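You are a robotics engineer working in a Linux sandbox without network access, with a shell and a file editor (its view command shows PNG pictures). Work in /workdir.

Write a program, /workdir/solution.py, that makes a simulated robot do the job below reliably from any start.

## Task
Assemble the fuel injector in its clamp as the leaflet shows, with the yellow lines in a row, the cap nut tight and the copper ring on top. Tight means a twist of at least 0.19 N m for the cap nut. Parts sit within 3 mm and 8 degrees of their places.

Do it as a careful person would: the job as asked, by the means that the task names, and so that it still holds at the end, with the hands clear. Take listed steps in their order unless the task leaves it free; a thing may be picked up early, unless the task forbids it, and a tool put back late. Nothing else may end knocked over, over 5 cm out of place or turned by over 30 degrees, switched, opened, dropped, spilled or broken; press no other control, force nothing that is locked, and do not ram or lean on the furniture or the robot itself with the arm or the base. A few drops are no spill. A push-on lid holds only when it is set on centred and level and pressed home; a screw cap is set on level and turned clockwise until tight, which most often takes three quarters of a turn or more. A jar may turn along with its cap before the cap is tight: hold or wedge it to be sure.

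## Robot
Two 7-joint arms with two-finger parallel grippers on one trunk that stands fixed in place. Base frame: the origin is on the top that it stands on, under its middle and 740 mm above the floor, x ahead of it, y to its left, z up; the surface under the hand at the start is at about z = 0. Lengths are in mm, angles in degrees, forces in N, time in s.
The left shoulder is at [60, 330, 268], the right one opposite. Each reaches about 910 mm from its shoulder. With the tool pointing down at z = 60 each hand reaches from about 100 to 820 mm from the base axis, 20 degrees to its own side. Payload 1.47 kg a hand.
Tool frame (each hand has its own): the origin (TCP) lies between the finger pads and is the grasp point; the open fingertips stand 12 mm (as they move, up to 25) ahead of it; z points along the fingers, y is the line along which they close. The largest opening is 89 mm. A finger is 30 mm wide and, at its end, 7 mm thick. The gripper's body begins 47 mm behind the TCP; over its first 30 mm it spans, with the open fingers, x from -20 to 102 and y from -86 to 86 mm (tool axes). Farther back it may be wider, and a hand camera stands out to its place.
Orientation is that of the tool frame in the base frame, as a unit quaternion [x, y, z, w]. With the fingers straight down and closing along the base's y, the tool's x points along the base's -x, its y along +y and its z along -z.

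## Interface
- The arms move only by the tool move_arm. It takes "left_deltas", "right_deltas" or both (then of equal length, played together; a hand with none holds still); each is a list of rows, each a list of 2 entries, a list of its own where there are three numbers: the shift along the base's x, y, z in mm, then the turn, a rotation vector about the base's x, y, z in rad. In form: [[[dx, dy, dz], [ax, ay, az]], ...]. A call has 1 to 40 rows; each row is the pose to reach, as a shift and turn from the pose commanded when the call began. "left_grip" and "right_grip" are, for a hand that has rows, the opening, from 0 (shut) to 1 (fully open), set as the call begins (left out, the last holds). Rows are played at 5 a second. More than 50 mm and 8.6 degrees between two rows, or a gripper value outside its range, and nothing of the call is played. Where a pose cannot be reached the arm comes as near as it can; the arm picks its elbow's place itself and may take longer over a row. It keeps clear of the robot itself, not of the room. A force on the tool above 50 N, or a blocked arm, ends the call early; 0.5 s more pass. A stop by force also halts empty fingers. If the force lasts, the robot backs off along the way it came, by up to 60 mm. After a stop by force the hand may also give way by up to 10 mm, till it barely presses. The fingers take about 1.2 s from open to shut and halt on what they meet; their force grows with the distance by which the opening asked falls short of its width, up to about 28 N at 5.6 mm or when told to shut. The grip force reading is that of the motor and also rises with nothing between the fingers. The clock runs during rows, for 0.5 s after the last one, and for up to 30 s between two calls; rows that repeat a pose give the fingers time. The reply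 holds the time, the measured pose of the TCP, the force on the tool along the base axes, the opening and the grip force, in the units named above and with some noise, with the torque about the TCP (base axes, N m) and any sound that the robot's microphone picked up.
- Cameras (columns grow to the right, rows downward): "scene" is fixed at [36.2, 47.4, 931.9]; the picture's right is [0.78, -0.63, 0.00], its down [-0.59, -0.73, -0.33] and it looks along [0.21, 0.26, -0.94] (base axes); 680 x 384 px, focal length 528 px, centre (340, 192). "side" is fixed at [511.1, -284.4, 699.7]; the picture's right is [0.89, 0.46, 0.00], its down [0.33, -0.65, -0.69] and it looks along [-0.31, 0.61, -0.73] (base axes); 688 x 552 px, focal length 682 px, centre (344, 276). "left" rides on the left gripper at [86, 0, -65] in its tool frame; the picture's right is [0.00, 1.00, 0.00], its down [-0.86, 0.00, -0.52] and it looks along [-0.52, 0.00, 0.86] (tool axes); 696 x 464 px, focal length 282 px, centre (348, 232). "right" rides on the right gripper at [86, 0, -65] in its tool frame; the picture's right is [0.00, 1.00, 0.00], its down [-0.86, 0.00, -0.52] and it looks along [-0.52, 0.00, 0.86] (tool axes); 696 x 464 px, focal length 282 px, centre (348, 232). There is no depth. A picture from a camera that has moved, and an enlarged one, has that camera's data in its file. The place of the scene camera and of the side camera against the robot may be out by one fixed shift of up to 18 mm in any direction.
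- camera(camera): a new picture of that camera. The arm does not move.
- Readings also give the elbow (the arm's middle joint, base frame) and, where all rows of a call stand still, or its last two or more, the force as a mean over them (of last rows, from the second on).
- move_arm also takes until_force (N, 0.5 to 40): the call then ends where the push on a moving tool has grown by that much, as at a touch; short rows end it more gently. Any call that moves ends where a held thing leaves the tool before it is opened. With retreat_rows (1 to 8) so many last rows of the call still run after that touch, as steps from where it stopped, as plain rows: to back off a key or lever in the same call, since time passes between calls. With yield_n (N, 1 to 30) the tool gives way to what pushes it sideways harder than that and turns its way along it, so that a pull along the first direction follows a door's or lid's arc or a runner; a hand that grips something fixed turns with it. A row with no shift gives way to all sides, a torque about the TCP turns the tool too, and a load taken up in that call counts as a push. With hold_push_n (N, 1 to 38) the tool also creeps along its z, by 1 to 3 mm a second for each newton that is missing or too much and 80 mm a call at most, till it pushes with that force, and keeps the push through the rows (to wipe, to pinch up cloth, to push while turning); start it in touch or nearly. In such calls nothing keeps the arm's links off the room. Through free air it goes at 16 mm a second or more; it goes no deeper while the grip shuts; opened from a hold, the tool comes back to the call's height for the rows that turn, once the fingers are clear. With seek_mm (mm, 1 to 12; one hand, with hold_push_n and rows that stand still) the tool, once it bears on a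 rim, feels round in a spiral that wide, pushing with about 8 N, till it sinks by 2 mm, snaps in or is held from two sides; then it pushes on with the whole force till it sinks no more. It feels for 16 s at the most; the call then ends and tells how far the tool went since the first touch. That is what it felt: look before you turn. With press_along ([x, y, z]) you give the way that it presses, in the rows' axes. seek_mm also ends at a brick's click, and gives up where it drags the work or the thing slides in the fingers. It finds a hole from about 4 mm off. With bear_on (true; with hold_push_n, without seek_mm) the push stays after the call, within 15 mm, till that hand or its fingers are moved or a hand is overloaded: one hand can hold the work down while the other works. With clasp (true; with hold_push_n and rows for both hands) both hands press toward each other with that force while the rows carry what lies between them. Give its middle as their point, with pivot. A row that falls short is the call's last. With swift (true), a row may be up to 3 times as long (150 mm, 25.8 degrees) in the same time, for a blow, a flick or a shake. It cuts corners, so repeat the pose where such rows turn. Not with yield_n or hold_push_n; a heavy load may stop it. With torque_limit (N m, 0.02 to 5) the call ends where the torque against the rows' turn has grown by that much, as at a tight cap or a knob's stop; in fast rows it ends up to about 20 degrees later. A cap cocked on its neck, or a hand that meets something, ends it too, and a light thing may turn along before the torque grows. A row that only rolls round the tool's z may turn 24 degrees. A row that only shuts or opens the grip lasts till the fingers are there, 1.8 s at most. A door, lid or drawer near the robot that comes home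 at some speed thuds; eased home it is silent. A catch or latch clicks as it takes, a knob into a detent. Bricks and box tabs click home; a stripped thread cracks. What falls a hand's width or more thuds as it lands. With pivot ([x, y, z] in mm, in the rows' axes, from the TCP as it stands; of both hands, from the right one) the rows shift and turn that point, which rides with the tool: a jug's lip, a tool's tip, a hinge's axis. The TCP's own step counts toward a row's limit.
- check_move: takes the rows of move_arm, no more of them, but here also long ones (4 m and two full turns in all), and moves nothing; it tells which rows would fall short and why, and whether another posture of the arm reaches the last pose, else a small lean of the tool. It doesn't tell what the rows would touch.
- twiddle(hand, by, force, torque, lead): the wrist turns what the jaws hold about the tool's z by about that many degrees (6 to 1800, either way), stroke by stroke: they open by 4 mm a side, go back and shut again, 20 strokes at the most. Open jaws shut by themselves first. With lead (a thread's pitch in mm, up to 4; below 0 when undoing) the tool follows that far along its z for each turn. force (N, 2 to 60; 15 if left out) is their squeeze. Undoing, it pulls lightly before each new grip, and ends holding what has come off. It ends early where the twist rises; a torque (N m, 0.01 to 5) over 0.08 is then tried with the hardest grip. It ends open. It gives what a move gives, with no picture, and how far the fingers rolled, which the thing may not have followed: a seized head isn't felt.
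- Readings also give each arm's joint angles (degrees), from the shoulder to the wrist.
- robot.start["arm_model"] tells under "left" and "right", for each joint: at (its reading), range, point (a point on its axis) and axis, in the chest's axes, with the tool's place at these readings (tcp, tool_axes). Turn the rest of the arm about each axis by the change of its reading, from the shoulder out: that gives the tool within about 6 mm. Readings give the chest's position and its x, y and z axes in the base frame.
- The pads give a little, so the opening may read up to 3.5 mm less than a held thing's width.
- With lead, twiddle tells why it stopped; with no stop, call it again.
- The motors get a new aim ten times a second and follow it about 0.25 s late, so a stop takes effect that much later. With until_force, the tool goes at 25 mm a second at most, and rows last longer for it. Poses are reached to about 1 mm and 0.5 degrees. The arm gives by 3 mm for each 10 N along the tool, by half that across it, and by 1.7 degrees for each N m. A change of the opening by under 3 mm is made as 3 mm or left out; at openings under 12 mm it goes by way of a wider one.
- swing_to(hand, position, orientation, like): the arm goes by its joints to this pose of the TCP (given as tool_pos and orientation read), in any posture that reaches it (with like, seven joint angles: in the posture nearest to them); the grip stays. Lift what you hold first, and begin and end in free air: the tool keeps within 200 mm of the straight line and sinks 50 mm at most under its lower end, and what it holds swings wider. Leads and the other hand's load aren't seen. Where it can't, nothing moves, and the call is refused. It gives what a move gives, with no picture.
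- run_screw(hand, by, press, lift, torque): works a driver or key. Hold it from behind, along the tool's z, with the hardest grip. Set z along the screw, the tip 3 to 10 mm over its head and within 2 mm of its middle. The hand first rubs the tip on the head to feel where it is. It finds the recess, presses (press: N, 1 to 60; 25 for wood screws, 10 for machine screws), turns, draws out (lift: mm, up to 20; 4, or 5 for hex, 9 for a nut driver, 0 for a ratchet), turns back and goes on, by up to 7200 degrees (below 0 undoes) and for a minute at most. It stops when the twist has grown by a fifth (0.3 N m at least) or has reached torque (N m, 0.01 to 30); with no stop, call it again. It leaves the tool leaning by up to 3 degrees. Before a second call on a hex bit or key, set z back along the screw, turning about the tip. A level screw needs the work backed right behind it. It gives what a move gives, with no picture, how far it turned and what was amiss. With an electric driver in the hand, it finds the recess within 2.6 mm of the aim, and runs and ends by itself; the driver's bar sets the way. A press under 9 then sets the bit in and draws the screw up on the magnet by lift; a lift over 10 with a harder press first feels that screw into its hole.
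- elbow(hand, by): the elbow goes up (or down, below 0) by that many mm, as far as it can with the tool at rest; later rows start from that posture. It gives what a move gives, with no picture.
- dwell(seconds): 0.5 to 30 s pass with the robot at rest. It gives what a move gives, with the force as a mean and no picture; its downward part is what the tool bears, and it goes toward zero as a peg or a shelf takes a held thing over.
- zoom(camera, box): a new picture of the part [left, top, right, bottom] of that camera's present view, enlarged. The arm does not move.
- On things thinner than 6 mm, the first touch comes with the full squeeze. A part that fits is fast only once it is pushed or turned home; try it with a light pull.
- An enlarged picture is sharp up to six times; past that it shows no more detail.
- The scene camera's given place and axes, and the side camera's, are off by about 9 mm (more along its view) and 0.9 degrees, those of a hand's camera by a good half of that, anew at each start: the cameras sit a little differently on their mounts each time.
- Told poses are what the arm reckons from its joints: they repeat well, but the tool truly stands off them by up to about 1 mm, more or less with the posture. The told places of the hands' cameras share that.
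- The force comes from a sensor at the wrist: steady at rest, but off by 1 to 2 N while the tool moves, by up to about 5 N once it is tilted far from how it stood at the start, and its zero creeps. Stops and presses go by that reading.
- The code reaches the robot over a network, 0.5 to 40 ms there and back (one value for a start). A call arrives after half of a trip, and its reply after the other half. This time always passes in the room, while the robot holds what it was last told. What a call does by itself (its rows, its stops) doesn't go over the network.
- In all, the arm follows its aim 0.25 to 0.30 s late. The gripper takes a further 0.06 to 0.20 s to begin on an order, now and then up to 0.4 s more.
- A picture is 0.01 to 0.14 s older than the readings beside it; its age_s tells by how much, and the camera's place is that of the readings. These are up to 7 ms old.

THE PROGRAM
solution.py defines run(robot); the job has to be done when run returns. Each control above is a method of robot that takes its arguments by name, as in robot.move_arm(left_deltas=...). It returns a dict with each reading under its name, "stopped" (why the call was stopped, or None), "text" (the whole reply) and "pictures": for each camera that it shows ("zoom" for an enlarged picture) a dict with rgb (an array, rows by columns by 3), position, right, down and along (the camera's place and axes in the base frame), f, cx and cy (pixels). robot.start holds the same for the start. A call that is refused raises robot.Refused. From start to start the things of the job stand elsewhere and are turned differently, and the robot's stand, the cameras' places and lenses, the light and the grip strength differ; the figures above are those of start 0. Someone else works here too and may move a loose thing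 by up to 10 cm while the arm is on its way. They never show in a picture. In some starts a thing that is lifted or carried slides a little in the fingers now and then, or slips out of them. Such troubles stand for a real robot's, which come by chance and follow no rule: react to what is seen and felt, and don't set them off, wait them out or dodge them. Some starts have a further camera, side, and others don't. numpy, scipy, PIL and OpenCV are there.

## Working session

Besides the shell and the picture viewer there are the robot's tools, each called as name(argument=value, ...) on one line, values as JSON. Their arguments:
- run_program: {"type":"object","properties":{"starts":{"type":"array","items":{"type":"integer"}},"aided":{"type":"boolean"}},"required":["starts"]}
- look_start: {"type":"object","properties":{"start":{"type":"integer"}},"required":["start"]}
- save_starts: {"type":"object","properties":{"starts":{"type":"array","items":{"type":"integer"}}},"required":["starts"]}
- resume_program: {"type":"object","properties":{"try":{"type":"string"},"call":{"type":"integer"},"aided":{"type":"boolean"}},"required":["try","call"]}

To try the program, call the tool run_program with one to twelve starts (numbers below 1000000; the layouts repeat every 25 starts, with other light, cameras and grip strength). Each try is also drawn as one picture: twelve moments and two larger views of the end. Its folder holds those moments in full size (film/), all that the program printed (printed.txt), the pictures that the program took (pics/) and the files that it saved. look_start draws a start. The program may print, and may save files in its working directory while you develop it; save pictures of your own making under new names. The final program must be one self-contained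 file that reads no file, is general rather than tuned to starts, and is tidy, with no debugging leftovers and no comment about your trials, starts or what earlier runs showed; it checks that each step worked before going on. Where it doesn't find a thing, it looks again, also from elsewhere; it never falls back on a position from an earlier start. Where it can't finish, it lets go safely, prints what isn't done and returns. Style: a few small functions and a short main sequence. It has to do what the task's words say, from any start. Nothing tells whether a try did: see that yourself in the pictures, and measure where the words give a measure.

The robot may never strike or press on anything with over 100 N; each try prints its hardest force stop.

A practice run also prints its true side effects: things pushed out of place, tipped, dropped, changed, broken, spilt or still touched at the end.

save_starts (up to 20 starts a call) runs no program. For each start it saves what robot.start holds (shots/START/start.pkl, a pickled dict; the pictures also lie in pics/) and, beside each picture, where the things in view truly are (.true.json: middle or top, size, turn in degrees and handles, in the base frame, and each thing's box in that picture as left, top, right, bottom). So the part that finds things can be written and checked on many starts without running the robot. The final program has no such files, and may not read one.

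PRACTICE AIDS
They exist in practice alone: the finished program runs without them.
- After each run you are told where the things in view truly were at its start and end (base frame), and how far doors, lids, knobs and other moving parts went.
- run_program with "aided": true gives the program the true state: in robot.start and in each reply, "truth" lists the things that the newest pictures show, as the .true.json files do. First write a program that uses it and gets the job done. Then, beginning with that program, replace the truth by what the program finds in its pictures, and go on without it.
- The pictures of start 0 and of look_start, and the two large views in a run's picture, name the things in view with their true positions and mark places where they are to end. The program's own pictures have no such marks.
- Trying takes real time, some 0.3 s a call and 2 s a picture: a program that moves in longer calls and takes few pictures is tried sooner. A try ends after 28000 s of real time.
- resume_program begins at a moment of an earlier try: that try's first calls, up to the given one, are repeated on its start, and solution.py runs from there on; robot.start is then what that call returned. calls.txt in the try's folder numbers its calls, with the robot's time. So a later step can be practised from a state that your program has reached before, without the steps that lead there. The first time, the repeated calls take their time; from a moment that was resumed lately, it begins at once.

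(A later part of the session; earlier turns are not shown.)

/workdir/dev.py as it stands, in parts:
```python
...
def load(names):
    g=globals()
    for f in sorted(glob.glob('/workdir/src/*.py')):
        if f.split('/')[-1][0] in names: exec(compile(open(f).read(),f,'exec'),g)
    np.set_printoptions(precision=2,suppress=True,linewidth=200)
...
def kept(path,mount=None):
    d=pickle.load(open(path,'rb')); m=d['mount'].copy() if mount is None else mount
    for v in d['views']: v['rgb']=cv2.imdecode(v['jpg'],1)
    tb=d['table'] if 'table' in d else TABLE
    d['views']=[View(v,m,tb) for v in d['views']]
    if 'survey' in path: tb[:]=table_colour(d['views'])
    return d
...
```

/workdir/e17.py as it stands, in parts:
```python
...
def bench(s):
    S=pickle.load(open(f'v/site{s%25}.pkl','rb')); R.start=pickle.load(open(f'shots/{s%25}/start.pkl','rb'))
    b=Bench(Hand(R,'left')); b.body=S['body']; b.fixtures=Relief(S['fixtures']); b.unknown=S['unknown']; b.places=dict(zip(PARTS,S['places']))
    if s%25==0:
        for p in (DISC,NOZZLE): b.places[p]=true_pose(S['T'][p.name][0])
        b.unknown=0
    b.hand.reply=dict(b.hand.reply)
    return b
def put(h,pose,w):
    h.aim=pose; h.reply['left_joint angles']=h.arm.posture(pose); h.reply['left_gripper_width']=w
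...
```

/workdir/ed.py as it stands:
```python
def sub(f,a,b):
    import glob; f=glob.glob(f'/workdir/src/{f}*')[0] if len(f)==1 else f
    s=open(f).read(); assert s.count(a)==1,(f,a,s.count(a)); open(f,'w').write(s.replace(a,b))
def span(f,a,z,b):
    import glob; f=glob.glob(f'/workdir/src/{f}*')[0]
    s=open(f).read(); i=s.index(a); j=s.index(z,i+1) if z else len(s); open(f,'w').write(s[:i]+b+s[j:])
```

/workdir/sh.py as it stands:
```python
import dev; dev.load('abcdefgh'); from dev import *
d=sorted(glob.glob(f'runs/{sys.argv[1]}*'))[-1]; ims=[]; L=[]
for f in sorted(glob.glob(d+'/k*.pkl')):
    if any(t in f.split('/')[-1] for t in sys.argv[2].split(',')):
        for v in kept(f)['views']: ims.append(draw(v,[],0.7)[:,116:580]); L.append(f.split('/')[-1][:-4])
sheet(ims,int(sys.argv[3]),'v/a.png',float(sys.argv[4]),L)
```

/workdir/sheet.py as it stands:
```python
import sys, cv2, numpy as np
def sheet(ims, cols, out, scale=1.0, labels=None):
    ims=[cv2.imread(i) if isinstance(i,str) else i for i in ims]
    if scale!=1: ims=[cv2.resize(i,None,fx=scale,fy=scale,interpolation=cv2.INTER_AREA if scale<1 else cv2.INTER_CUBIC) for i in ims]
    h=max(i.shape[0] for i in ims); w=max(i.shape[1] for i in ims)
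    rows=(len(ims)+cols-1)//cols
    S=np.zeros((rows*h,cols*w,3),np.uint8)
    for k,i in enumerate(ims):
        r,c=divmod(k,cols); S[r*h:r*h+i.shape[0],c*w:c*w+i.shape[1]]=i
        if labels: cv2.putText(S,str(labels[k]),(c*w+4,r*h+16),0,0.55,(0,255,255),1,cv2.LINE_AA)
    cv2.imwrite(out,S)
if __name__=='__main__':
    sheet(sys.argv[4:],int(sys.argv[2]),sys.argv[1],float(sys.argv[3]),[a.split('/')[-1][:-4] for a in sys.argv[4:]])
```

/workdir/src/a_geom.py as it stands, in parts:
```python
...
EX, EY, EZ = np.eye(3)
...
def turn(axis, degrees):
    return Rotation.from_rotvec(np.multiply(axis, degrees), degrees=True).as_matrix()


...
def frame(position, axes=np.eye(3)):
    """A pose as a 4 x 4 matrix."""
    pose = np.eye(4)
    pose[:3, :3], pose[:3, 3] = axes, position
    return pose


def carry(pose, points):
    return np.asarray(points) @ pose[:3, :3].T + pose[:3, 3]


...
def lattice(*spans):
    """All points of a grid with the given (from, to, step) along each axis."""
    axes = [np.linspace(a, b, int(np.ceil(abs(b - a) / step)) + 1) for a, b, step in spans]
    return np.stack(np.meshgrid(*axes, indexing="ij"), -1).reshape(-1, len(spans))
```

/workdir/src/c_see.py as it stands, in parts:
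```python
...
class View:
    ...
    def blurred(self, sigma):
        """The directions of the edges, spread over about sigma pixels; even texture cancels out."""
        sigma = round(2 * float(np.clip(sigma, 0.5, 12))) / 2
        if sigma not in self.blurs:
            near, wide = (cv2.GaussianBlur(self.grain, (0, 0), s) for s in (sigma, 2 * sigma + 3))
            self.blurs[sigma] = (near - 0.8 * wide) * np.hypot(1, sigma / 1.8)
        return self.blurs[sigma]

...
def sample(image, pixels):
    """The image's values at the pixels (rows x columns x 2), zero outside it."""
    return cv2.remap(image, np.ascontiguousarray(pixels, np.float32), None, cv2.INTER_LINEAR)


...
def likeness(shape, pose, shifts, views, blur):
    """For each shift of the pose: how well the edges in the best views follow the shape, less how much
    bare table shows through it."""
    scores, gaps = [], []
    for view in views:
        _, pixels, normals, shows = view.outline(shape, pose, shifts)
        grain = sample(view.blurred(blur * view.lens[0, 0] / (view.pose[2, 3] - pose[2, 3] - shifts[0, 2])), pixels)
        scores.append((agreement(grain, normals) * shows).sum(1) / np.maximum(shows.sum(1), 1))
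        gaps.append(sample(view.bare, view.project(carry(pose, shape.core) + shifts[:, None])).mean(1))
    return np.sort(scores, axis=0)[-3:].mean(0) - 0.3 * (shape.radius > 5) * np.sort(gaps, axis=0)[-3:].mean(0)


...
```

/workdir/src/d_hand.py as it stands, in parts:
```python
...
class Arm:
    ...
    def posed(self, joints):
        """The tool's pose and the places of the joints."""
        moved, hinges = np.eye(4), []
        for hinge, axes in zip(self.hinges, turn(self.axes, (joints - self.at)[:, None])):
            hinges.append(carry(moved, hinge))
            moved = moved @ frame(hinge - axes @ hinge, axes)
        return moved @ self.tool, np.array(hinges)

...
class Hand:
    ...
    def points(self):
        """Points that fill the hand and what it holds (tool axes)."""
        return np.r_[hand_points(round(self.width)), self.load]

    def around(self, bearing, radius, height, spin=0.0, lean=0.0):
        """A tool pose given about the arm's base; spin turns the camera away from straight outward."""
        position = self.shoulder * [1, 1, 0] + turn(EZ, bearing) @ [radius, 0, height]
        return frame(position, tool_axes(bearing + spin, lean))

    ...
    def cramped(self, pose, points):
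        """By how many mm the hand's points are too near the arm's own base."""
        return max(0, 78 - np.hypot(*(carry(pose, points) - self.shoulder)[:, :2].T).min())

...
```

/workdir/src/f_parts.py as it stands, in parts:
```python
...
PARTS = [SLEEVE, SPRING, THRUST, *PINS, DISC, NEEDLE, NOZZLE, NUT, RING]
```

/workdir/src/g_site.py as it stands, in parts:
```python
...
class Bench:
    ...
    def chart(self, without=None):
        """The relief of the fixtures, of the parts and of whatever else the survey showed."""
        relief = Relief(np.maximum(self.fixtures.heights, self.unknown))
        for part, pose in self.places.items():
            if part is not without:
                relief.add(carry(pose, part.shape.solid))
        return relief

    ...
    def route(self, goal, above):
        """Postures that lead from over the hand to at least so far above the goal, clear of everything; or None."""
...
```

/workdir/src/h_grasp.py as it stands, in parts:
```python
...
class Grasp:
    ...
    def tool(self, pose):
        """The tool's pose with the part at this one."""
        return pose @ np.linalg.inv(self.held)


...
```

run_program(starts=[26,28,30,32], aided=true)

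```text
start 26: the program ran to its end; ended at 831 s after 602 calls; force stops 0; side effects: none; picture: runs/036_start26/film.png
truly, at the start (base frame, mm): spacer sleeve middle [153.0, 518.0, 7.0], turned -5.0 degrees; spring middle [333.0, 474.0, 32.0], turned -28.0 degrees; thrust piece middle [180.0, 209.0, 10.0], turned -27.0 degrees; dowel pin middle [297.0, 480.0, 19.0], turned -87.0 degrees; stop disc middle [212.0, 507.0, 6.0], turned 14.0 degrees; nozzle needle middle [291.0, 580.0, 31.0], turned -87.0 degrees; nozzle middle [363.0, 339.0, 30.0], turned 133.0 degrees; copper ring middle [265.0, 224.0, 18.0], turned -93.0 degrees; cap nut middle [183.0, 364.0, 22.0], turned 23.0 degrees; injector leaflet middle [520.0, 256.0, 133.0], turned -85.0 degrees; valve bonnet middle [331.0, -77.0, 23.0], turned -84.0 degrees; corroded disc middle [445.0, -106.0, 37.0], turned -84.0 degrees; ring peg middle [265.0, 224.0, 11.0], turned -93.0 degrees; new disc middle [335.0, -213.0, 37.0], turned -84.0 degrees
truly, at the end (base frame, mm): spacer sleeve middle [269.0, 328.0, 51.0], turned -66.0 degrees; spring middle [269.0, 328.0, 73.0], turned -18.0 degrees; thrust piece middle [270.0, 329.0, 90.0], turned 21.0 degrees; stop disc middle [269.0, 328.0, 106.0], turned -83.0 degrees; nozzle needle middle [269.0, 329.0, 127.0], turned -111.0 degrees; nozzle middle [269.0, 328.0, 142.0], turned -85.0 degrees; copper ring middle [269.0, 328.0, 144.0], turned -40.0 degrees; cap nut middle [269.0, 328.0, 112.0], turned 175.0 degrees; ring peg middle [265.0, 224.0, 11.0], turned -93.0 degrees; injector leaflet middle [520.0, 256.0, 133.0], turned -85.0 degrees; parts holder middle [322.0, 532.0, 14.0], turned -87.0 degrees; new disc middle [335.0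, -213.0, 37.0], turned -84.0 degrees; scrap tray middle [384.0, -590.0, 15.0], turned -84.0 degrees; valve leaflet middle [635.0, -358.0, 133.0], turned -84.0 degrees

start 28: the program crashed; ended at 154 s after 114 calls; force stops 0; side effects: fi spring is still touched; picture: runs/036_start28/film.png
truly, at the start (base frame, mm): spacer sleeve middle [160.0, 461.0, 7.0], turned 106.0 degrees; spring middle [301.0, 700.0, 8.0], turned 112.0 degrees; thrust piece middle [286.0, 409.0, 10.0], turned -94.0 degrees; dowel pin middle [229.0, 556.0, 19.0], turned -80.0 degrees; stop disc middle [52.0, 523.0, 6.0], turned -162.0 degrees; nozzle needle middle [211.0, 654.0, 31.0], turned -80.0 degrees; nozzle middle [24.0, 418.0, 30.0], turned 137.0 degrees; copper ring middle [173.0, 135.0, 18.0], turned -83.0 degrees; cap nut middle [294.0, 241.0, 22.0], turned -154.0 degrees; corroded disc middle [366.0, -47.0, 37.0], turned -86.0 degrees; valve bonnet middle [254.0, -14.0, 23.0], turned -86.0 degrees; parts holder middle [248.0, 610.0, 14.0], turned -80.0 degrees; new disc middle [252.0, -149.0, 37.0], turned -86.0 degrees; ring peg middle [173.0, 135.0, 11.0], turned -83.0 degrees
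truly, at the end (base frame, mm): spacer sleeve middle [209.0, 394.0, 51.0], turned 35.0 degrees; spring middle [187.0, 404.0, 179.0], turned 78.0 degrees; thrust piece middle [286.0, 409.0, 10.0], turned -94.0 degrees; dowel pin middle [229.0, 556.0, 19.0], turned -80.0 degrees; stop disc middle [52.0, 523.0, 6.0], turned -162.0 degrees; nozzle needle middle [211.0, 654.0, 31.0], turned -80.0 degrees; nozzle middle [24.0, 418.0, 30.0], turned 137.0 degrees; copper ring middle [173.0, 135.0, 18.0], turned -83.0 degrees; cap nut middle [294.0, 241.0, 22.0], turned -154.0 degrees; parts holder middle [248.0, 610.0, 14.0], turned -80.0 degrees; injector leaflet middle [458.0, 435.0, 133.0], turned -87.0 degrees; ring peg middle [173.0, 135.0, 11.0], turned -83.0 degrees; scrap tray middle [286.0, -528.0, 15.0], turned -86.0 degrees; valve leaflet middle [546.0, -306.0, 133.0], turned -86.0 degrees; new disc middle [252.0, -149.0, 37.0], turned -86.0 degrees
Traceback (most recent call last):
  File "solution.py", line 1243, in run
    mount(b,part)
    ~~~~~^^^^^^^^
  File "solution.py", line 1171, in mount
    insert(bench, part, fetch(bench, part))
    ~~~~~~^^^^^^^^^^^^^^^^^^^^^^^^^^^^^^^^^
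  File "solution.py", line 1103, in insert
    bench.travel(place, above)
    ~~~~~~~~~~~~^^^^^^^^^^^^^^
  File "solution.py", line 849, in travel
    if self.hop(goal, above):
       ~~~~~~~~^^^^^^^^^^^^^
  File "solution.py", line 839, in hop
    arrived = (rise < 5 or hand.move(raised(hand.aim, rise), pace=20)) and hand.follow(line)
                                                                           ~~~~~~~~~~~^^^^^^
  File "solution.py", line 452, in follow
    if not (self.move(*(poses[i] for i in run)) if by_rows else self.swing(poses[run[-1]], line[run[-1]])):
                                                                ~~~~~~~~~~^^^^^^^^^^^^^^^^^^^^^^^^^^^^^^^
  File "solution.py", line 437, in swing
    reply = self.robot.swing_to(hand=self.name, position=pose[:3, 3].tolist(), orientation=orientation, like=list(joints))
  File "solution.py", line 1229, in call
    r=a(**kw); s.n+=1; note_truth(r); s.slid(r)
Refused: it found no way there; nothing moved

start 30: the program ran to its end; ended at 838 s after 507 calls; force stops 0; side effects: none; picture: runs/036_start30/film.png
truly, at the start (base frame, mm): spacer sleeve middle [75.0, 696.0, 7.0], turned -85.0 degrees; spring middle [57.0, 435.0, 16.0], turned 147.0 degrees; thrust piece middle [258.0, 457.0, 10.0], turned 166.0 degrees; dowel pin middle [177.0, 601.0, 19.0], turned -97.0 degrees; dowel pin middle [171.0, 551.0, 19.0], turned -97.0 degrees; stop disc middle [333.0, 237.0, 6.0], turned -160.0 degrees; nozzle needle middle [183.0, 650.0, 31.0], turned -97.0 degrees; nozzle middle [155.0, 279.0, 30.0], turned -86.0 degrees; copper ring middle [247.0, 199.0, 18.0], turned -104.0 degrees; cap nut middle [123.0, 43.0, 22.0], turned 48.0 degrees; corroded disc middle [339.0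, -35.0, 37.0], turned -85.0 degrees; valve bonnet middle [226.0, -4.0, 23.0], turned -85.0 degrees; ring peg middle [247.0, 199.0, 11.0], turned -104.0 degrees; parts holder middle [205.0, 597.0, 14.0], turned -97.0 degrees; new disc middle [227.0, -139.0, 37.0], turned -85.0 degrees; valve leaflet middle [523.0, -291.0, 133.0], turned -85.0 degrees
truly, at the end (base frame, mm): spacer sleeve middle [173.0, 404.0, 51.0], turned -146.0 degrees; spring middle [173.0, 403.0, 73.0], turned 96.0 degrees; thrust piece middle [173.0, 403.0, 90.0], turned 126.0 degrees; dowel pin middle [168.0, 415.0, 105.0], turned -152.0 degrees; dowel pin middle [170.0, 391.0, 105.0], turned -152.0 degrees; stop disc middle [173.0, 403.0, 106.0], turned -85.0 degrees; nozzle needle middle [173.0, 403.0, 127.0], turned -137.0 degrees; nozzle middle [173.0, 403.0, 142.0], turned -85.0 degrees; copper ring middle [173.0, 403.0, 144.0], turned -40.0 degrees; cap nut middle [173.0, 403.0, 112.0], turned -49.0 degrees; injector leaflet middle [403.0, 534.0, 133.0], turned -82.0 degrees; parts holder middle [205.0, 597.0, 14.0], turned -97.0 degrees; ring peg middle [247.0, 199.0, 11.0], turned -104.0 degrees; valve leaflet middle [523.0, -291.0, 133.0], turned -85.0 degrees; scrap tray middle [267.0, -517.0, 15.0], turned -85.0 degrees; new disc middle [227.0, -139.0, 37.0], turned -85.0 degrees

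start 32: the program crashed; ended at 106 s after 67 calls; force stops 0; side effects: fi shim is still touched; picture: runs/036_start32/film.png
truly, at the start (base frame, mm): spacer sleeve middle [268.0, 526.0, 8.0], turned -75.0 degrees; spring middle [127.0, 520.0, 16.0], turned -101.0 degrees; thrust piece middle [255.0, 651.0, 10.0], turned -27.0 degrees; dowel pin middle [173.0, 533.0, 19.0], turned -76.0 degrees; dowel pin middle [185.0, 484.0, 19.0], turned -76.0 degrees; stop disc middle [164.0, 254.0, 6.0], turned 133.0 degrees; nozzle needle middle [161.0, 581.0, 31.0], turned -76.0 degrees; nozzle middle [321.0, 471.0, 30.0], turned 84.0 degrees; copper ring middle [94.0, 223.0, 18.0], turned -42.0 degrees; cap nut middle [430.0, 200.0, 22.0], turned -20.0 degrees; corroded disc middle [475.0, -37.0, 37.0], turned -76.0 degrees; valve bonnet middle [359.0, -24.0, 23.0], turned -76.0 degrees; new disc middle [381.0, -158.0, 37.0], turned -76.0 degrees; parts holder middle [200.0, 539.0, 14.0], turned -76.0 degrees; valve leaflet middle [698.0, -260.0, 133.0], turned -76.0 degrees
truly, at the end (base frame, mm): spacer sleeve middle [519.0, 326.0, 212.0], turned -37.0 degrees; spring middle [127.0, 520.0, 16.0], turned -101.0 degrees; thrust piece middle [255.0, 651.0, 10.0], turned -27.0 degrees; dowel pin middle [173.0, 533.0, 19.0], turned -76.0 degrees; dowel pin middle [185.0, 484.0, 19.0], turned -76.0 degrees; stop disc middle [164.0, 254.0, 6.0], turned 133.0 degrees; nozzle needle middle [161.0, 581.0, 31.0], turned -76.0 degrees; nozzle middle [321.0, 471.0, 30.0], turned 84.0 degrees; copper ring middle [94.0, 223.0, 18.0], turned -42.0 degrees; cap nut middle [430.0, 200.0, 22.0], turned -20.0 degrees; injector leaflet middle [461.0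, 537.0, 133.0], turned -73.0 degrees; scrap tray middle [481.0, -524.0, 15.0], turned -76.0 degrees; new disc middle [381.0, -158.0, 37.0], turned -76.0 degrees; corroded disc middle [475.0, -37.0, 37.0], turned -76.0 degrees; parts holder middle [200.0, 539.0, 14.0], turned -76.0 degrees
Traceback (most recent call last):
  File "solution.py", line 1243, in run
    mount(b,part)
    ~~~~~^^^^^^^^
  File "solution.py", line 1171, in mount
    insert(bench, part, fetch(bench, part))
    ~~~~~~^^^^^^^^^^^^^^^^^^^^^^^^^^^^^^^^^
  File "solution.py", line 1103, in insert
    bench.travel(place, above)
    ~~~~~~~~~~~~^^^^^^^^^^^^^^
  File "solution.py", line 849, in travel
    if self.hop(goal, above):
       ~~~~~~~~^^^^^^^^^^^^^
  File "solution.py", line 839, in hop
    arrived = (rise < 5 or hand.move(raised(hand.aim, rise), pace=20)) and hand.follow(line)
                                                                           ~~~~~~~~~~~^^^^^^
  File "solution.py", line 452, in follow
    if not (self.move(*(poses[i] for i in run)) if by_rows else self.swing(poses[run[-1]], line[run[-1]])):
                                                                ~~~~~~~~~~^^^^^^^^^^^^^^^^^^^^^^^^^^^^^^^
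  File "solution.py", line 437, in swing
    reply = self.robot.swing_to(hand=self.name, position=pose[:3, 3].tolist(), orientation=orientation, like=list(joints))
  File "solution.py", line 1229, in call
    r=a(**kw); s.n+=1; note_truth(r); s.slid(r)
Refused: it found no way there; nothing moved
```

```bash
cd /workdir && X=seek ./ev 26 28 30 32 | sed 's/\. / /g' | head -70
```

```text
== 26: 1 1 1 1 1 1 1 1 1 1 real 720.19 602
 SLID 200 dowel pin [ 0.3 -0 -2.6] tilt -1 z 128.5
 SLID 201 dowel pin [-0 0.1 -3 ] tilt -1 z 125.5
 SLID 292 dowel pin [ 0.7 -0.6 -2.6] tilt -1 z 127.3
 SLID 398 nozzle [ 1 -0.4 17.4] tilt 0 z 63.8
 SHORT 403 [ 1 -0.3 3.3 -0.2 -0.2 -0.1] [ 2 209 225 94 -0 -0.] [ -4 -58 2 160 1 77 92.] 0 -0.1 267.9]|chest axes: [[1 0 0] [0 1 0] [0 0 1]
 SHORT 406 [ 0.7 -0.1 3.6 -0.1 -0.2 -0.1] [ 2 209 225 94 -0 0.] [ -4 -57 1 160 1 77 92.] 0 -0.1 267.9]|chest axes: [[1 0 0] [0 1 0] [0 0 1]
 SHORT 409 [ 1.3 -0.9 3.1 -0.2 -0 -0 ] [ 2 209 250 94 -0 -0.] [ -4 -58 1 156 1 81 93.] 0 -0.1 267.9]|chest axes: [[1 0 0] [0 1 0] [0 0 1]
TROUBLE nozzle the arm did not get there [ 0.6 309.1 116.8 -46.5 0 0.3] 25.9 T363 339 30 t0 y134 417
 RELAID T196 73 22 t90 y74
== 28: 2 
 SLID 67 spacer sleeve [ 1.9 -0.6 -0.2] tilt 1 z 214.0
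 STOP 76 move_arm stopped in row 2 left hand: it sank and bears again or is held from two sides; the commanded pose is now the measured one
 seek 0 0] [0 1 0] [0 0 1]] head pan tilt: [42.1 58.9] stopped in row 2 left hand: it sank and bears again or is held from two sides; the commanded po
 POSTURE 94 [-57 3 0 132 0 45 45.] [-48.1 3.3 -9.2 131.8 1.2 45.1 44.1]
 POSTURE 112 [-85 -2 8 143 16 76 -90.] [-63.3 -1.8 -13.8 142.9 15.4 75.1 -89.1]
== 30: 1 1 1 1 1 1 1 1 1 1 real 704.34 507
 NOROUTE [ 33 175 170 -45 -0 0.] [ 0 160 170 123 -0 0.] [-32 -68 -0 172 -0 76 -45.]
 NOROUTE [ 0 160 170 123 -0 0.] [ 91 176 130 45 -2 2.] [ -1 -74 0 174 0 80 122.]
 NOROUTE [ 33 175 170 -45 -0 0.] [ 0 160 170 123 -0 0.] [-32 -68 -1 172 -1 76 -44.]
 SLID 214 dowel pin [-0.4 -0 -2.3] tilt 0 z 131.9
 SLID 216 dowel pin [-0.1 -0.1 -4 ] tilt 0 z 127.9
 SLID 298 dowel pin [-0.6 -0.2 -3.3] tilt -1 z 128.0
 POSTURE 439 [ 36 -1 -3 138 10 81 -106.] [52.5 -1 -19.5 137.9 9.5 81.4 -106.3]
== 32: 
```

```bash
cd /workdir && ./lg 130 26 | grep -A14 "locate nozzle \[" | head -16 | sed 's/\. / /g'; sed -n '396,412p' runs/036_start26/calls.txt | tr '\n' ';'; ./lg 130 32 | tail -4; tail -3 runs/036_start32/calls.txt;  ./lg 130 28 | head -9; python sh.py 036_start26 grip 6 0.4
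```

```text
locate nozzle [362.5 339.3 30 ] 1.0 [0.64 0.08 0.13 0.15 0.13] T363 339 30 t0 y133
 hover 0.6 [ 0.3 -0.3] [ 0.6 308.8 47 -46.6 -0 0 ] [94 -0 0.] 9.41
 gripped 17.6 [-0.3 0 0.6 -0 -0.1 -0 ] [0.1 0.4 0] 396
 SLID 398 nozzle [ 1 -0.4 17.4] tilt 0 z 63.8
 SHORT 403 [ 1 -0.3 3.3 -0.2 -0.2 -0.1] [ 2 209 225 94 -0 -0.] [ -4 -58 2 160 1 77 92.] 0 -0.1 267.9]|chest axes: [[1 
 SHORT 406 [ 0.7 -0.1 3.6 -0.1 -0.2 -0.1] [ 2 209 225 94 -0 0.] [ -4 -57 1 160 1 77 92.] 0 -0.1 267.9]|chest axes: [[1 
 SHORT 409 [ 1.3 -0.9 3.1 -0.2 -0 -0 ] [ 2 209 250 94 -0 -0.] [ -4 -58 1 156 1 81 93.] 0 -0.1 267.9]|chest axes: [[1 
TROUBLE nozzle the arm did not get there [ 0.6 309.1 116.8 -46.5 0 0.3] 25.9 T363 339 30 t0 y134 417
locate nozzle [362.8 339 30 ] 1.0 [0.65 0.1 0.14 0.12 0.1] T363 339 30 t0 y134
 hover 0.6 [ 0.4 -0.2] [ 1 306.4 47 -46 -0 0 ] [95.1 -0 0 ] 7.96
 gripped 17.6 [-0.1 -0 0.2 0 -0.3 -0 ] [0.5 0.5 0.1] 460
 entry [268.8 329.2 155.5] T269 330 155 t0 y-85 470
 peck [0.1 0.2 0 ] T269 329 142 t0 y-85
 set T269 329 142 t0 y-85 482
locate cap nut [182.4 363.5 21.8] 0.0 [0.11 0.41 0.2 0.6 0.12] T183 364 22 t90 y23
 hover 0.48 [ 0.1 -0.7] [ 21.2 130.9 40.2 91.4 -27 15 ] [-133.1 -27 0 ] 191.78
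396 444.9 s move_arm;397 444.9 s zoom;398 446.2 s move_arm;399 448.3 s swing_to;400 450.2 s swing_to;401 451.4 s swing_to;402 453.4 s move_arm;403 454.8 s move_arm;404 455.8 s move_arm;405 457.0 s move_arm;406 458.4 s move_arm;407 459.4 s move_arm;408 460.6 s move_arm;409 462.2 s move_arm;410 464.3 s swing_to;411 465.7 s swing_to;412 466.5 s move_arm;body [241.8 368.8 100.4] -166.16 0.98 [ 4.2 1.9 -3.6 -0.7 0.3 -0.2]
locate spacer sleeve [268.4 525.5 7.8] 0.0 [0.22 0.7 0.73 0.31] T268 526 8 t90 y-75
 hover 0.89 [ 0.3 -0.1] [ 41.9 297.2 29.4 -28. -0. 0. ] [52. 90. 0.] 39.67
 gripped 16.1 [ 0.3 -0. -0.8 0. 0. 0. ] [0.1 0.3 0.2] 62
64 100.3 s move_arm
65 103.6 s move_arm
66 105.5 s swing_to
body [208.6 394. 100.4] -176.44 0.98 [ 1.7 -3.1 -3.3 -0.5 -0.4 0.2]
locate spacer sleeve [160.3 461.1 6.5] 1.0 [0.89 0.27 0.34 0.37] T160 461 7 t0 y106
 hover 0.85 [0.5 0.1] [ 53.8 168.1 33.5 51.2 -36. 0. ] [ -4.6 -36. 0. ] 38.37
 gripped 15.2 [ 0.1 -0. -0. 0. 0. -0. ] [-0.2 -0.4 0.3] 63
 SLID 67 spacer sleeve [ 1.9 -0.6 -0.2] tilt 1 z 214.0
 entry [208.2 394. 111. ] T209 395 110 t1 y19 72
 peck [-0.4 -0.2 4.1] T210 395 106 t1 y19
 STOP 76 move_arm stopped in row 2 left hand: it sank and bears again or is held from two sides; the commanded pose is now the mea
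 seek 0 0] [0 1 0] [0 0 1]] head pan tilt: [42.1 58.9] stopped in row 2 left hand: it sank and bears again or is held from two sid
```

```bash
cd /workdir && python - <<'E'
from ed import *
sub('c','''        grain = sample(view.blurred(blur * view.lens[0, 0] / (view.pose[2, 3] - pose[2, 3] - shifts[0, 2])), pixels)''','''        distance = max(100, view.pose[2, 3] - pose[2, 3] - shifts[0, 2])
        grain = sample(view.blurred(blur * view.lens[0, 0] / distance), pixels)''')
E
cat > e28.py <<'E'
import dev; dev.load('abcdefghi'); from dev import *
np.set_printoptions(precision=1)
def slip(part,tool,held,view):
    pose=tool@held; shape=part.shape; pivot=frame(carry(tool,15*EZ))
    tilts=range(-24,25,4); poses=[pivot@frame(0,turn(tool[:3,1],t))@np.linalg.inv(pivot)@pose for t in tilts]
    across=np.cross(tool[:3,1],EZ); G=lattice((-3,24,.75),(-3,3,1.5)); shifts=G@[-EZ,across]
    S=np.array([likeness(shape,p,shifts,[view],0.5) for p in poses])
    near=(np.abs(np.array(tilts))[:,None]<=0)&(np.abs(G[:,0])<1.6)&(G[:,1]==0); far=(np.abs(np.array(tilts))[:,None]>=12)|(np.abs(G[:,0])>4)&(G[:,1]==0)
    i,j=np.unravel_index(S.argmax(),S.shape)
    return '%d/%.0f/%.0f %.0f,%.0f,%.0f'%(tilts[i],*G[j],100*S.max(),100*S[near].max(),100*S[far].max())
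out={}
for f in sorted(glob.glob('runs/03[1246]_*/k*_held.pkl')):
    d=kept(f); part=PARTS[d['part']]; out.setdefault(part.name,[]).append(slip(part,d['tool'],d['held'],d['views'][0]))
for k,v in out.items(): print(k,' | '.join(v))
E
python e28.py
```

```text
Traceback (most recent call last):
  File "/workdir/e28.py", line 13, in <module>
    d=kept(f); part=PARTS[d['part']]; out.setdefault(part.name,[]).append(slip(part,d['tool'],d['held'],d['views'][0]))
                          ~^^^^^^^^
KeyError: 'part'
```

```bash
cd /workdir && sed -i 's/03\[1246\]/03[246]/' e28.py && python e28.py
```

```text
spacer sleeve 0/0/0 48,48,37 | 8/2/3 53,44,45 | 0/2/2 53,51,43 | 0/4/-3 51,50,41 | 0/-1/0 45,45,37 | 8/2/3 52,43,44 | 0/1/0 59,59,50 | 0/2/3 64,57,47 | 8/3/3 47,43,43 | 0/0/0 55,55,46
spring -4/3/2 44,36,40 | -8/5/-3 46,32,41 | -8/2/3 41,32,39 | -24/10/-2 39,28,39 | -8/3/0 40,33,40 | -4/2/2 42,33,39 | -4/-2/3 47,40,44 | -8/2/3 44,32,43 | -4/4/3 48,38,45 | -8/8/2 33,24,33
thrust piece 0/2/3 40,33,27 | -4/-2/-2 28,24,28 | -4/1/2 38,35,29 | 0/2/3 33,29,24 | -4/3/3 29,23,28 | 0/2/3 24,22,24 | -4/0/2 42,35,24 | 0/2/2 34,32,23
dowel pin -8/14/2 21,4,21 | -8/15/3 21,2,20 | -24/16/3 31,20,31 | 16/4/3 23,10,23 | -12/18/3 28,15,28 | -8/15/3 17,4,16 | -12/9/-3 21,4,21 | -8/15/3 23,16,23 | -12/16/3 30,11,30 | -16/15/2 22,18,22 | -16/20/3 27,8,27 | -12/11/-2 19,4,19 | -8/16/3 22,4,19 | -20/20/3 28,18,28 | -20/18/3 28,13,28
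stop disc 0/-1/0 51,51,25 | 0/0/0 48,48,21 | 0/-1/0 50,50,21 | 0/1/0 59,59,26 | 0/0/0 44,44,25 | 0/-1/0 49,49,24 | 0/1/2 43,41,28
nozzle needle -24/16/-3 16,11,16 | -24/20/3 23,21,23 | -24/16/-3 13,6,13 | 0/2/2 18,18,16 | 0/0/0 22,22,22 | 0/0/0 13,13,13 | -24/19/-2 25,19,25
nozzle 24/-2/0 23,19,23 | 8/8/0 24,19,24 | 24/-3/0 20,17,20 | 0/0/0 29,29,19 | 20/-3/-2 19,15,19 | 0/2/3 33,27,20
cap nut -20/-2/-3 34,15,34 | 0/0/0 28,28,20 | -4/9/3 18,10,16 | 8/-2/-3 26,18,12 | 0/-1/2 31,29,27
copper ring 0/2/2 50,48,31 | 0/0/0 51,51,37 | 0/2/2 56,54,39 | 0/2/2 55,53,40
```

```bash
cd /workdir; cat > e25.py <<'E'
from e17 import *
np.set_printoptions(precision=0)
for s,a,g in ((7,(42,297,45,-28),(7,172,117,52,90)),(3,(55.7,454,43,-36),(17,156,117,77,90)),(3,(55.7,454,43,-36),(30,155,117,-71,90))):
    b=bench(s); h=b.hand; b.relief=b.chart(); put(h,h.around(*a),16); L=b.route(h.around(*g),12)
    for q in L[::10].tolist()+[L[-1]]: t,H=h.arm.posed(np.array(q)); print(np.array(q),t[:3,3],round(h.cramped(t,h.points())),H[3])
    print()
E
python e25.py; ./lg 130 28 | tail -5
```

```text
[-42. -36.  -0. 143.  -0.  73. -28.] [281. 529. 265.] 0 [-36. 244. 536.]
[-16. -28.  -5. 147.  24.  44. -24.] [449. 424. 253.] 0 [-30. 308. 551.]
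[  9. -21.  -9. 151.  48.  14. -20.] [518. 334. 234.] 0 [  7. 347. 560.]
[ 35. -13. -13. 156.  72. -16. -17.] [498. 297. 185.] 0 [ 53. 350. 565.]
[ 60.  -6. -18. 160.  96. -45. -13.] [411. 316. 163.] 0 [ 85. 320. 564.]
[ 86.   2. -22. 164. 120. -75.  -9.] [300. 351. 227.] 0 [ 85. 273. 559.]
[101.   7. -25. 167. 135. -93.  -7.] [231. 351. 299.] 0 [ 67. 246. 554.]

[-56.  -2.  -0. 122.   0.  60. -36.] [316. 705. 213.] 0 [ 84. 365. 562.]
[-36.  -4.  -3. 127.  -5.  69.  -6.] [344. 586. 183.] 0 [ 85. 352. 564.]
[-17.  -5.  -5. 132. -11.  79.  23.] [329. 488. 168.] 0 [ 82. 342. 564.]
[  2.  -7.  -8. 138. -16.  88.  53.] [290. 422. 167.] 0 [ 75. 337. 565.]
[ 21.  -9. -11. 143. -22.  97.  83.] [248. 389. 179.] 0 [ 69. 337. 565.]
[ 41. -11. -14. 148. -27. 106. 113.] [218. 379. 202.] 0 [ 65. 342. 565.]
[ 60. -12. -16. 154. -33. 116. 142.] [207. 379. 234.] 0 [ 66. 349. 565.]
[ 73. -14. -18. 157. -37. 122. 163.] [209. 376. 259.] 0 [ 70. 354. 564.]

[-56.   9.   0. 131.   0.  41. -36.] [316. 705.  93.] 0 [114. 410. 549.]
[-73.   1.   5. 137.   9.  62. -66.] [209. 626. 101.] 0 [ 81. 383. 560.]
[-90.  -7.   9. 144.  19.  84. -95.] [165. 529. 140.] 0 [ 68. 345. 565.]
[-108.  -15.   14.  150.   28.  106. -125.] [168. 451. 203.] 0 [ 80. 309. 564.]
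[-125.  -23.   18.  157.   37.  128. -154.] [190. 411. 282.] 0 [112. 284. 557.]
[-128.  -24.   19.  158.   39.  132. -160.] [194. 408. 299.] 0 [121. 281. 555.]

 POSTURE 94 [-57. 3. 0. 132. 0. 45. 45.] [-48.1 3.3 -9.2 131.8 1.2 45.1 44.1]
locate spring [301.1 700. 7.8] 0.0 [0.27 0.38 0.47 0.29] T301 700 8 t90 y112
 hover 0.65 [0.9 0.2] [ 55.8 454.6 26.8 -33.2 -0. 0. ] [-71.1 90. 0. ] 34.54
 gripped 15.9 [ 0.2 -0. -0.1 0. 0.2 -0. ] [0.2 -0.2 0.7] 108
 POSTURE 112 [-85. -2. 8. 143. 16. 76. -90.] [-63.3 -1.8 -13.8 142.9 15.4 75.1 -89.1]
```

```bash
cd /workdir && ls && wc -l src/*.py && cat mk && cat t.py && cat devhook.py
```

```text
dev.py
devhook.py
devlib.py
e1.py
e10.py
e11.py
e12.py
e13.py
e14.py
e15.py
e16.py
e17.py
e18.py
e2.py
e20.py
e21.py
e22.py
e23.py
e24.py
e25.py
e26.py
e27.py
e28.py
e3.py
e4.py
e5.py
e6.py
e7.py
e8.py
e9.py
ed.py
ev
k1.py
k2.py
kin.py
lg
m0.pkl
m1.pkl
mk
o1.txt
o2.txt
par
pics
runs
sh.py
sheet.py
shots
show.py
solution.py
src
start0
t.py
t_main.py
tl.py
v
   55 src/a_geom.py
   11 src/b_const.py
  229 src/c_see.py
  179 src/d_hand.py
   75 src/e_map.py
   75 src/f_parts.py
  247 src/g_site.py
  114 src/h_grasp.py
  201 src/i_job.py
 1186 total
#!/bin/bash
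cd /workdir; for f in src/*.py devhook.py t.py; do cat $f; echo; echo; done > solution.py; python -c "import solution"; rm -f log.txt
def run(robot):
    robot=Spy(robot); R=Hand(robot,'right'); p=R.around(-16,250,330); R.swing(p,R.arm.posture(p))
    b=Bench(Hand(robot,'left')); b.survey(); h=b.hand
    for part in PARTS:
        for attempt in range(4):
            try:
                mount(b,part)
                break
            except Trouble as e:
                say('TROUBLE',part.name,e,h.polar(h.pose),h.width,true(part.name),robot.n)
                if attempt==3 or len(h.load): return
                h.grip(h.width+8); b.withdraw(); b.survey(6*attempt+6,part)
    say('real',time.time()-T0,robot.n)
import pickle, time
np.set_printoptions(precision=1,suppress=True,linewidth=200)
LOG=open('log.txt','w'); TRUTH={}; SC={}; NKEEP=[0]; T0=time.time()
def say(*a): print(*[round(float(x),2) if isinstance(x,(float,np.floating)) else x for x in a],file=LOG,flush=True)
def keep(tag,views,**more):
    NKEEP[0]+=1
    pickle.dump(dict(views=[dict(jpg=cv2.imencode('.jpg',v.rgb.astype(np.uint8),[cv2.IMWRITE_JPEG_QUALITY,98,cv2.IMWRITE_JPEG_SAMPLING_FACTOR,cv2.IMWRITE_JPEG_SAMPLING_FACTOR_444])[1],position=v.told[:3,3],right=v.told[:3,0],down=v.told[:3,1],along=v.told[:3,2],f=v.lens[0,0],cx=v.lens[0,2],cy=v.lens[1,2]) for v in views],mount=views[0].mount.copy(),table=views[0].table.copy(),truth=dict(TRUTH),**more),open(f'k{NKEEP[0]:03d}_{tag.replace(" ","-")}.pkl','wb'))
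def note_truth(reply):
    L=reply.get('truth') or []
    for n in {t['name'] for t in L}: TRUTH[n]=[t for t in L if t['name']==n]
def true(n): return 'T'+';'.join('%d %d %d t%d y%d'%(*t['centre'],t['tilt'],t['yaw']) for t in TRUTH.get(n,[])) if TRUTH else ''
class Spy:
    def __init__(s,r): s.r=r; s.n=0; s.w=None; note_truth(r.start)
    def watch(s,hand,part,held): s.w=[hand,part,carry(held,part.shape.middle),held,0]
    def slid(s,r):
        if not s.w or not len(s.w[0].load) or not r.get('truth') or 'left_tool_pos' not in r: return
        P=frame(r['left_tool_pos'],Rotation.from_quat(r['left_orientation']).as_matrix())
        L=[(carry(np.linalg.inv(P),t['centre']),t['tilt']) for t in r['truth'] if t['name']==s.w[1].name]
        if not L: return
        c,t=min(L,key=lambda l:np.linalg.norm(l[0])); e=np.degrees(np.arccos(abs((P@s.w[3])[2,2]).clip(0,1))); dt=min(t,180-t)-e
        if np.abs(c-s.w[2]).max()>1.9 or abs(dt-s.w[4])>3: say('   SLID',s.n,s.w[1].name,c-s.w[2],'tilt',round(dt),'z',P[2,3]); s.w[2]=c; s.w[4]=dt
    def __getattr__(s,k):
        a=getattr(s.r,k)
        if k in('start','Refused'): return a
        def call(**kw):
            r=a(**kw); s.n+=1; note_truth(r); s.slid(r)
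            for key in r:
                if 'sound' in key or 'heard' in key: say('   SOUND',s.n,r[key])
            if r.get('stopped') and 'as much as was asked' not in r['stopped']: say('   STOP',s.n,k,r['stopped'][:130])
            return r
        return call
```

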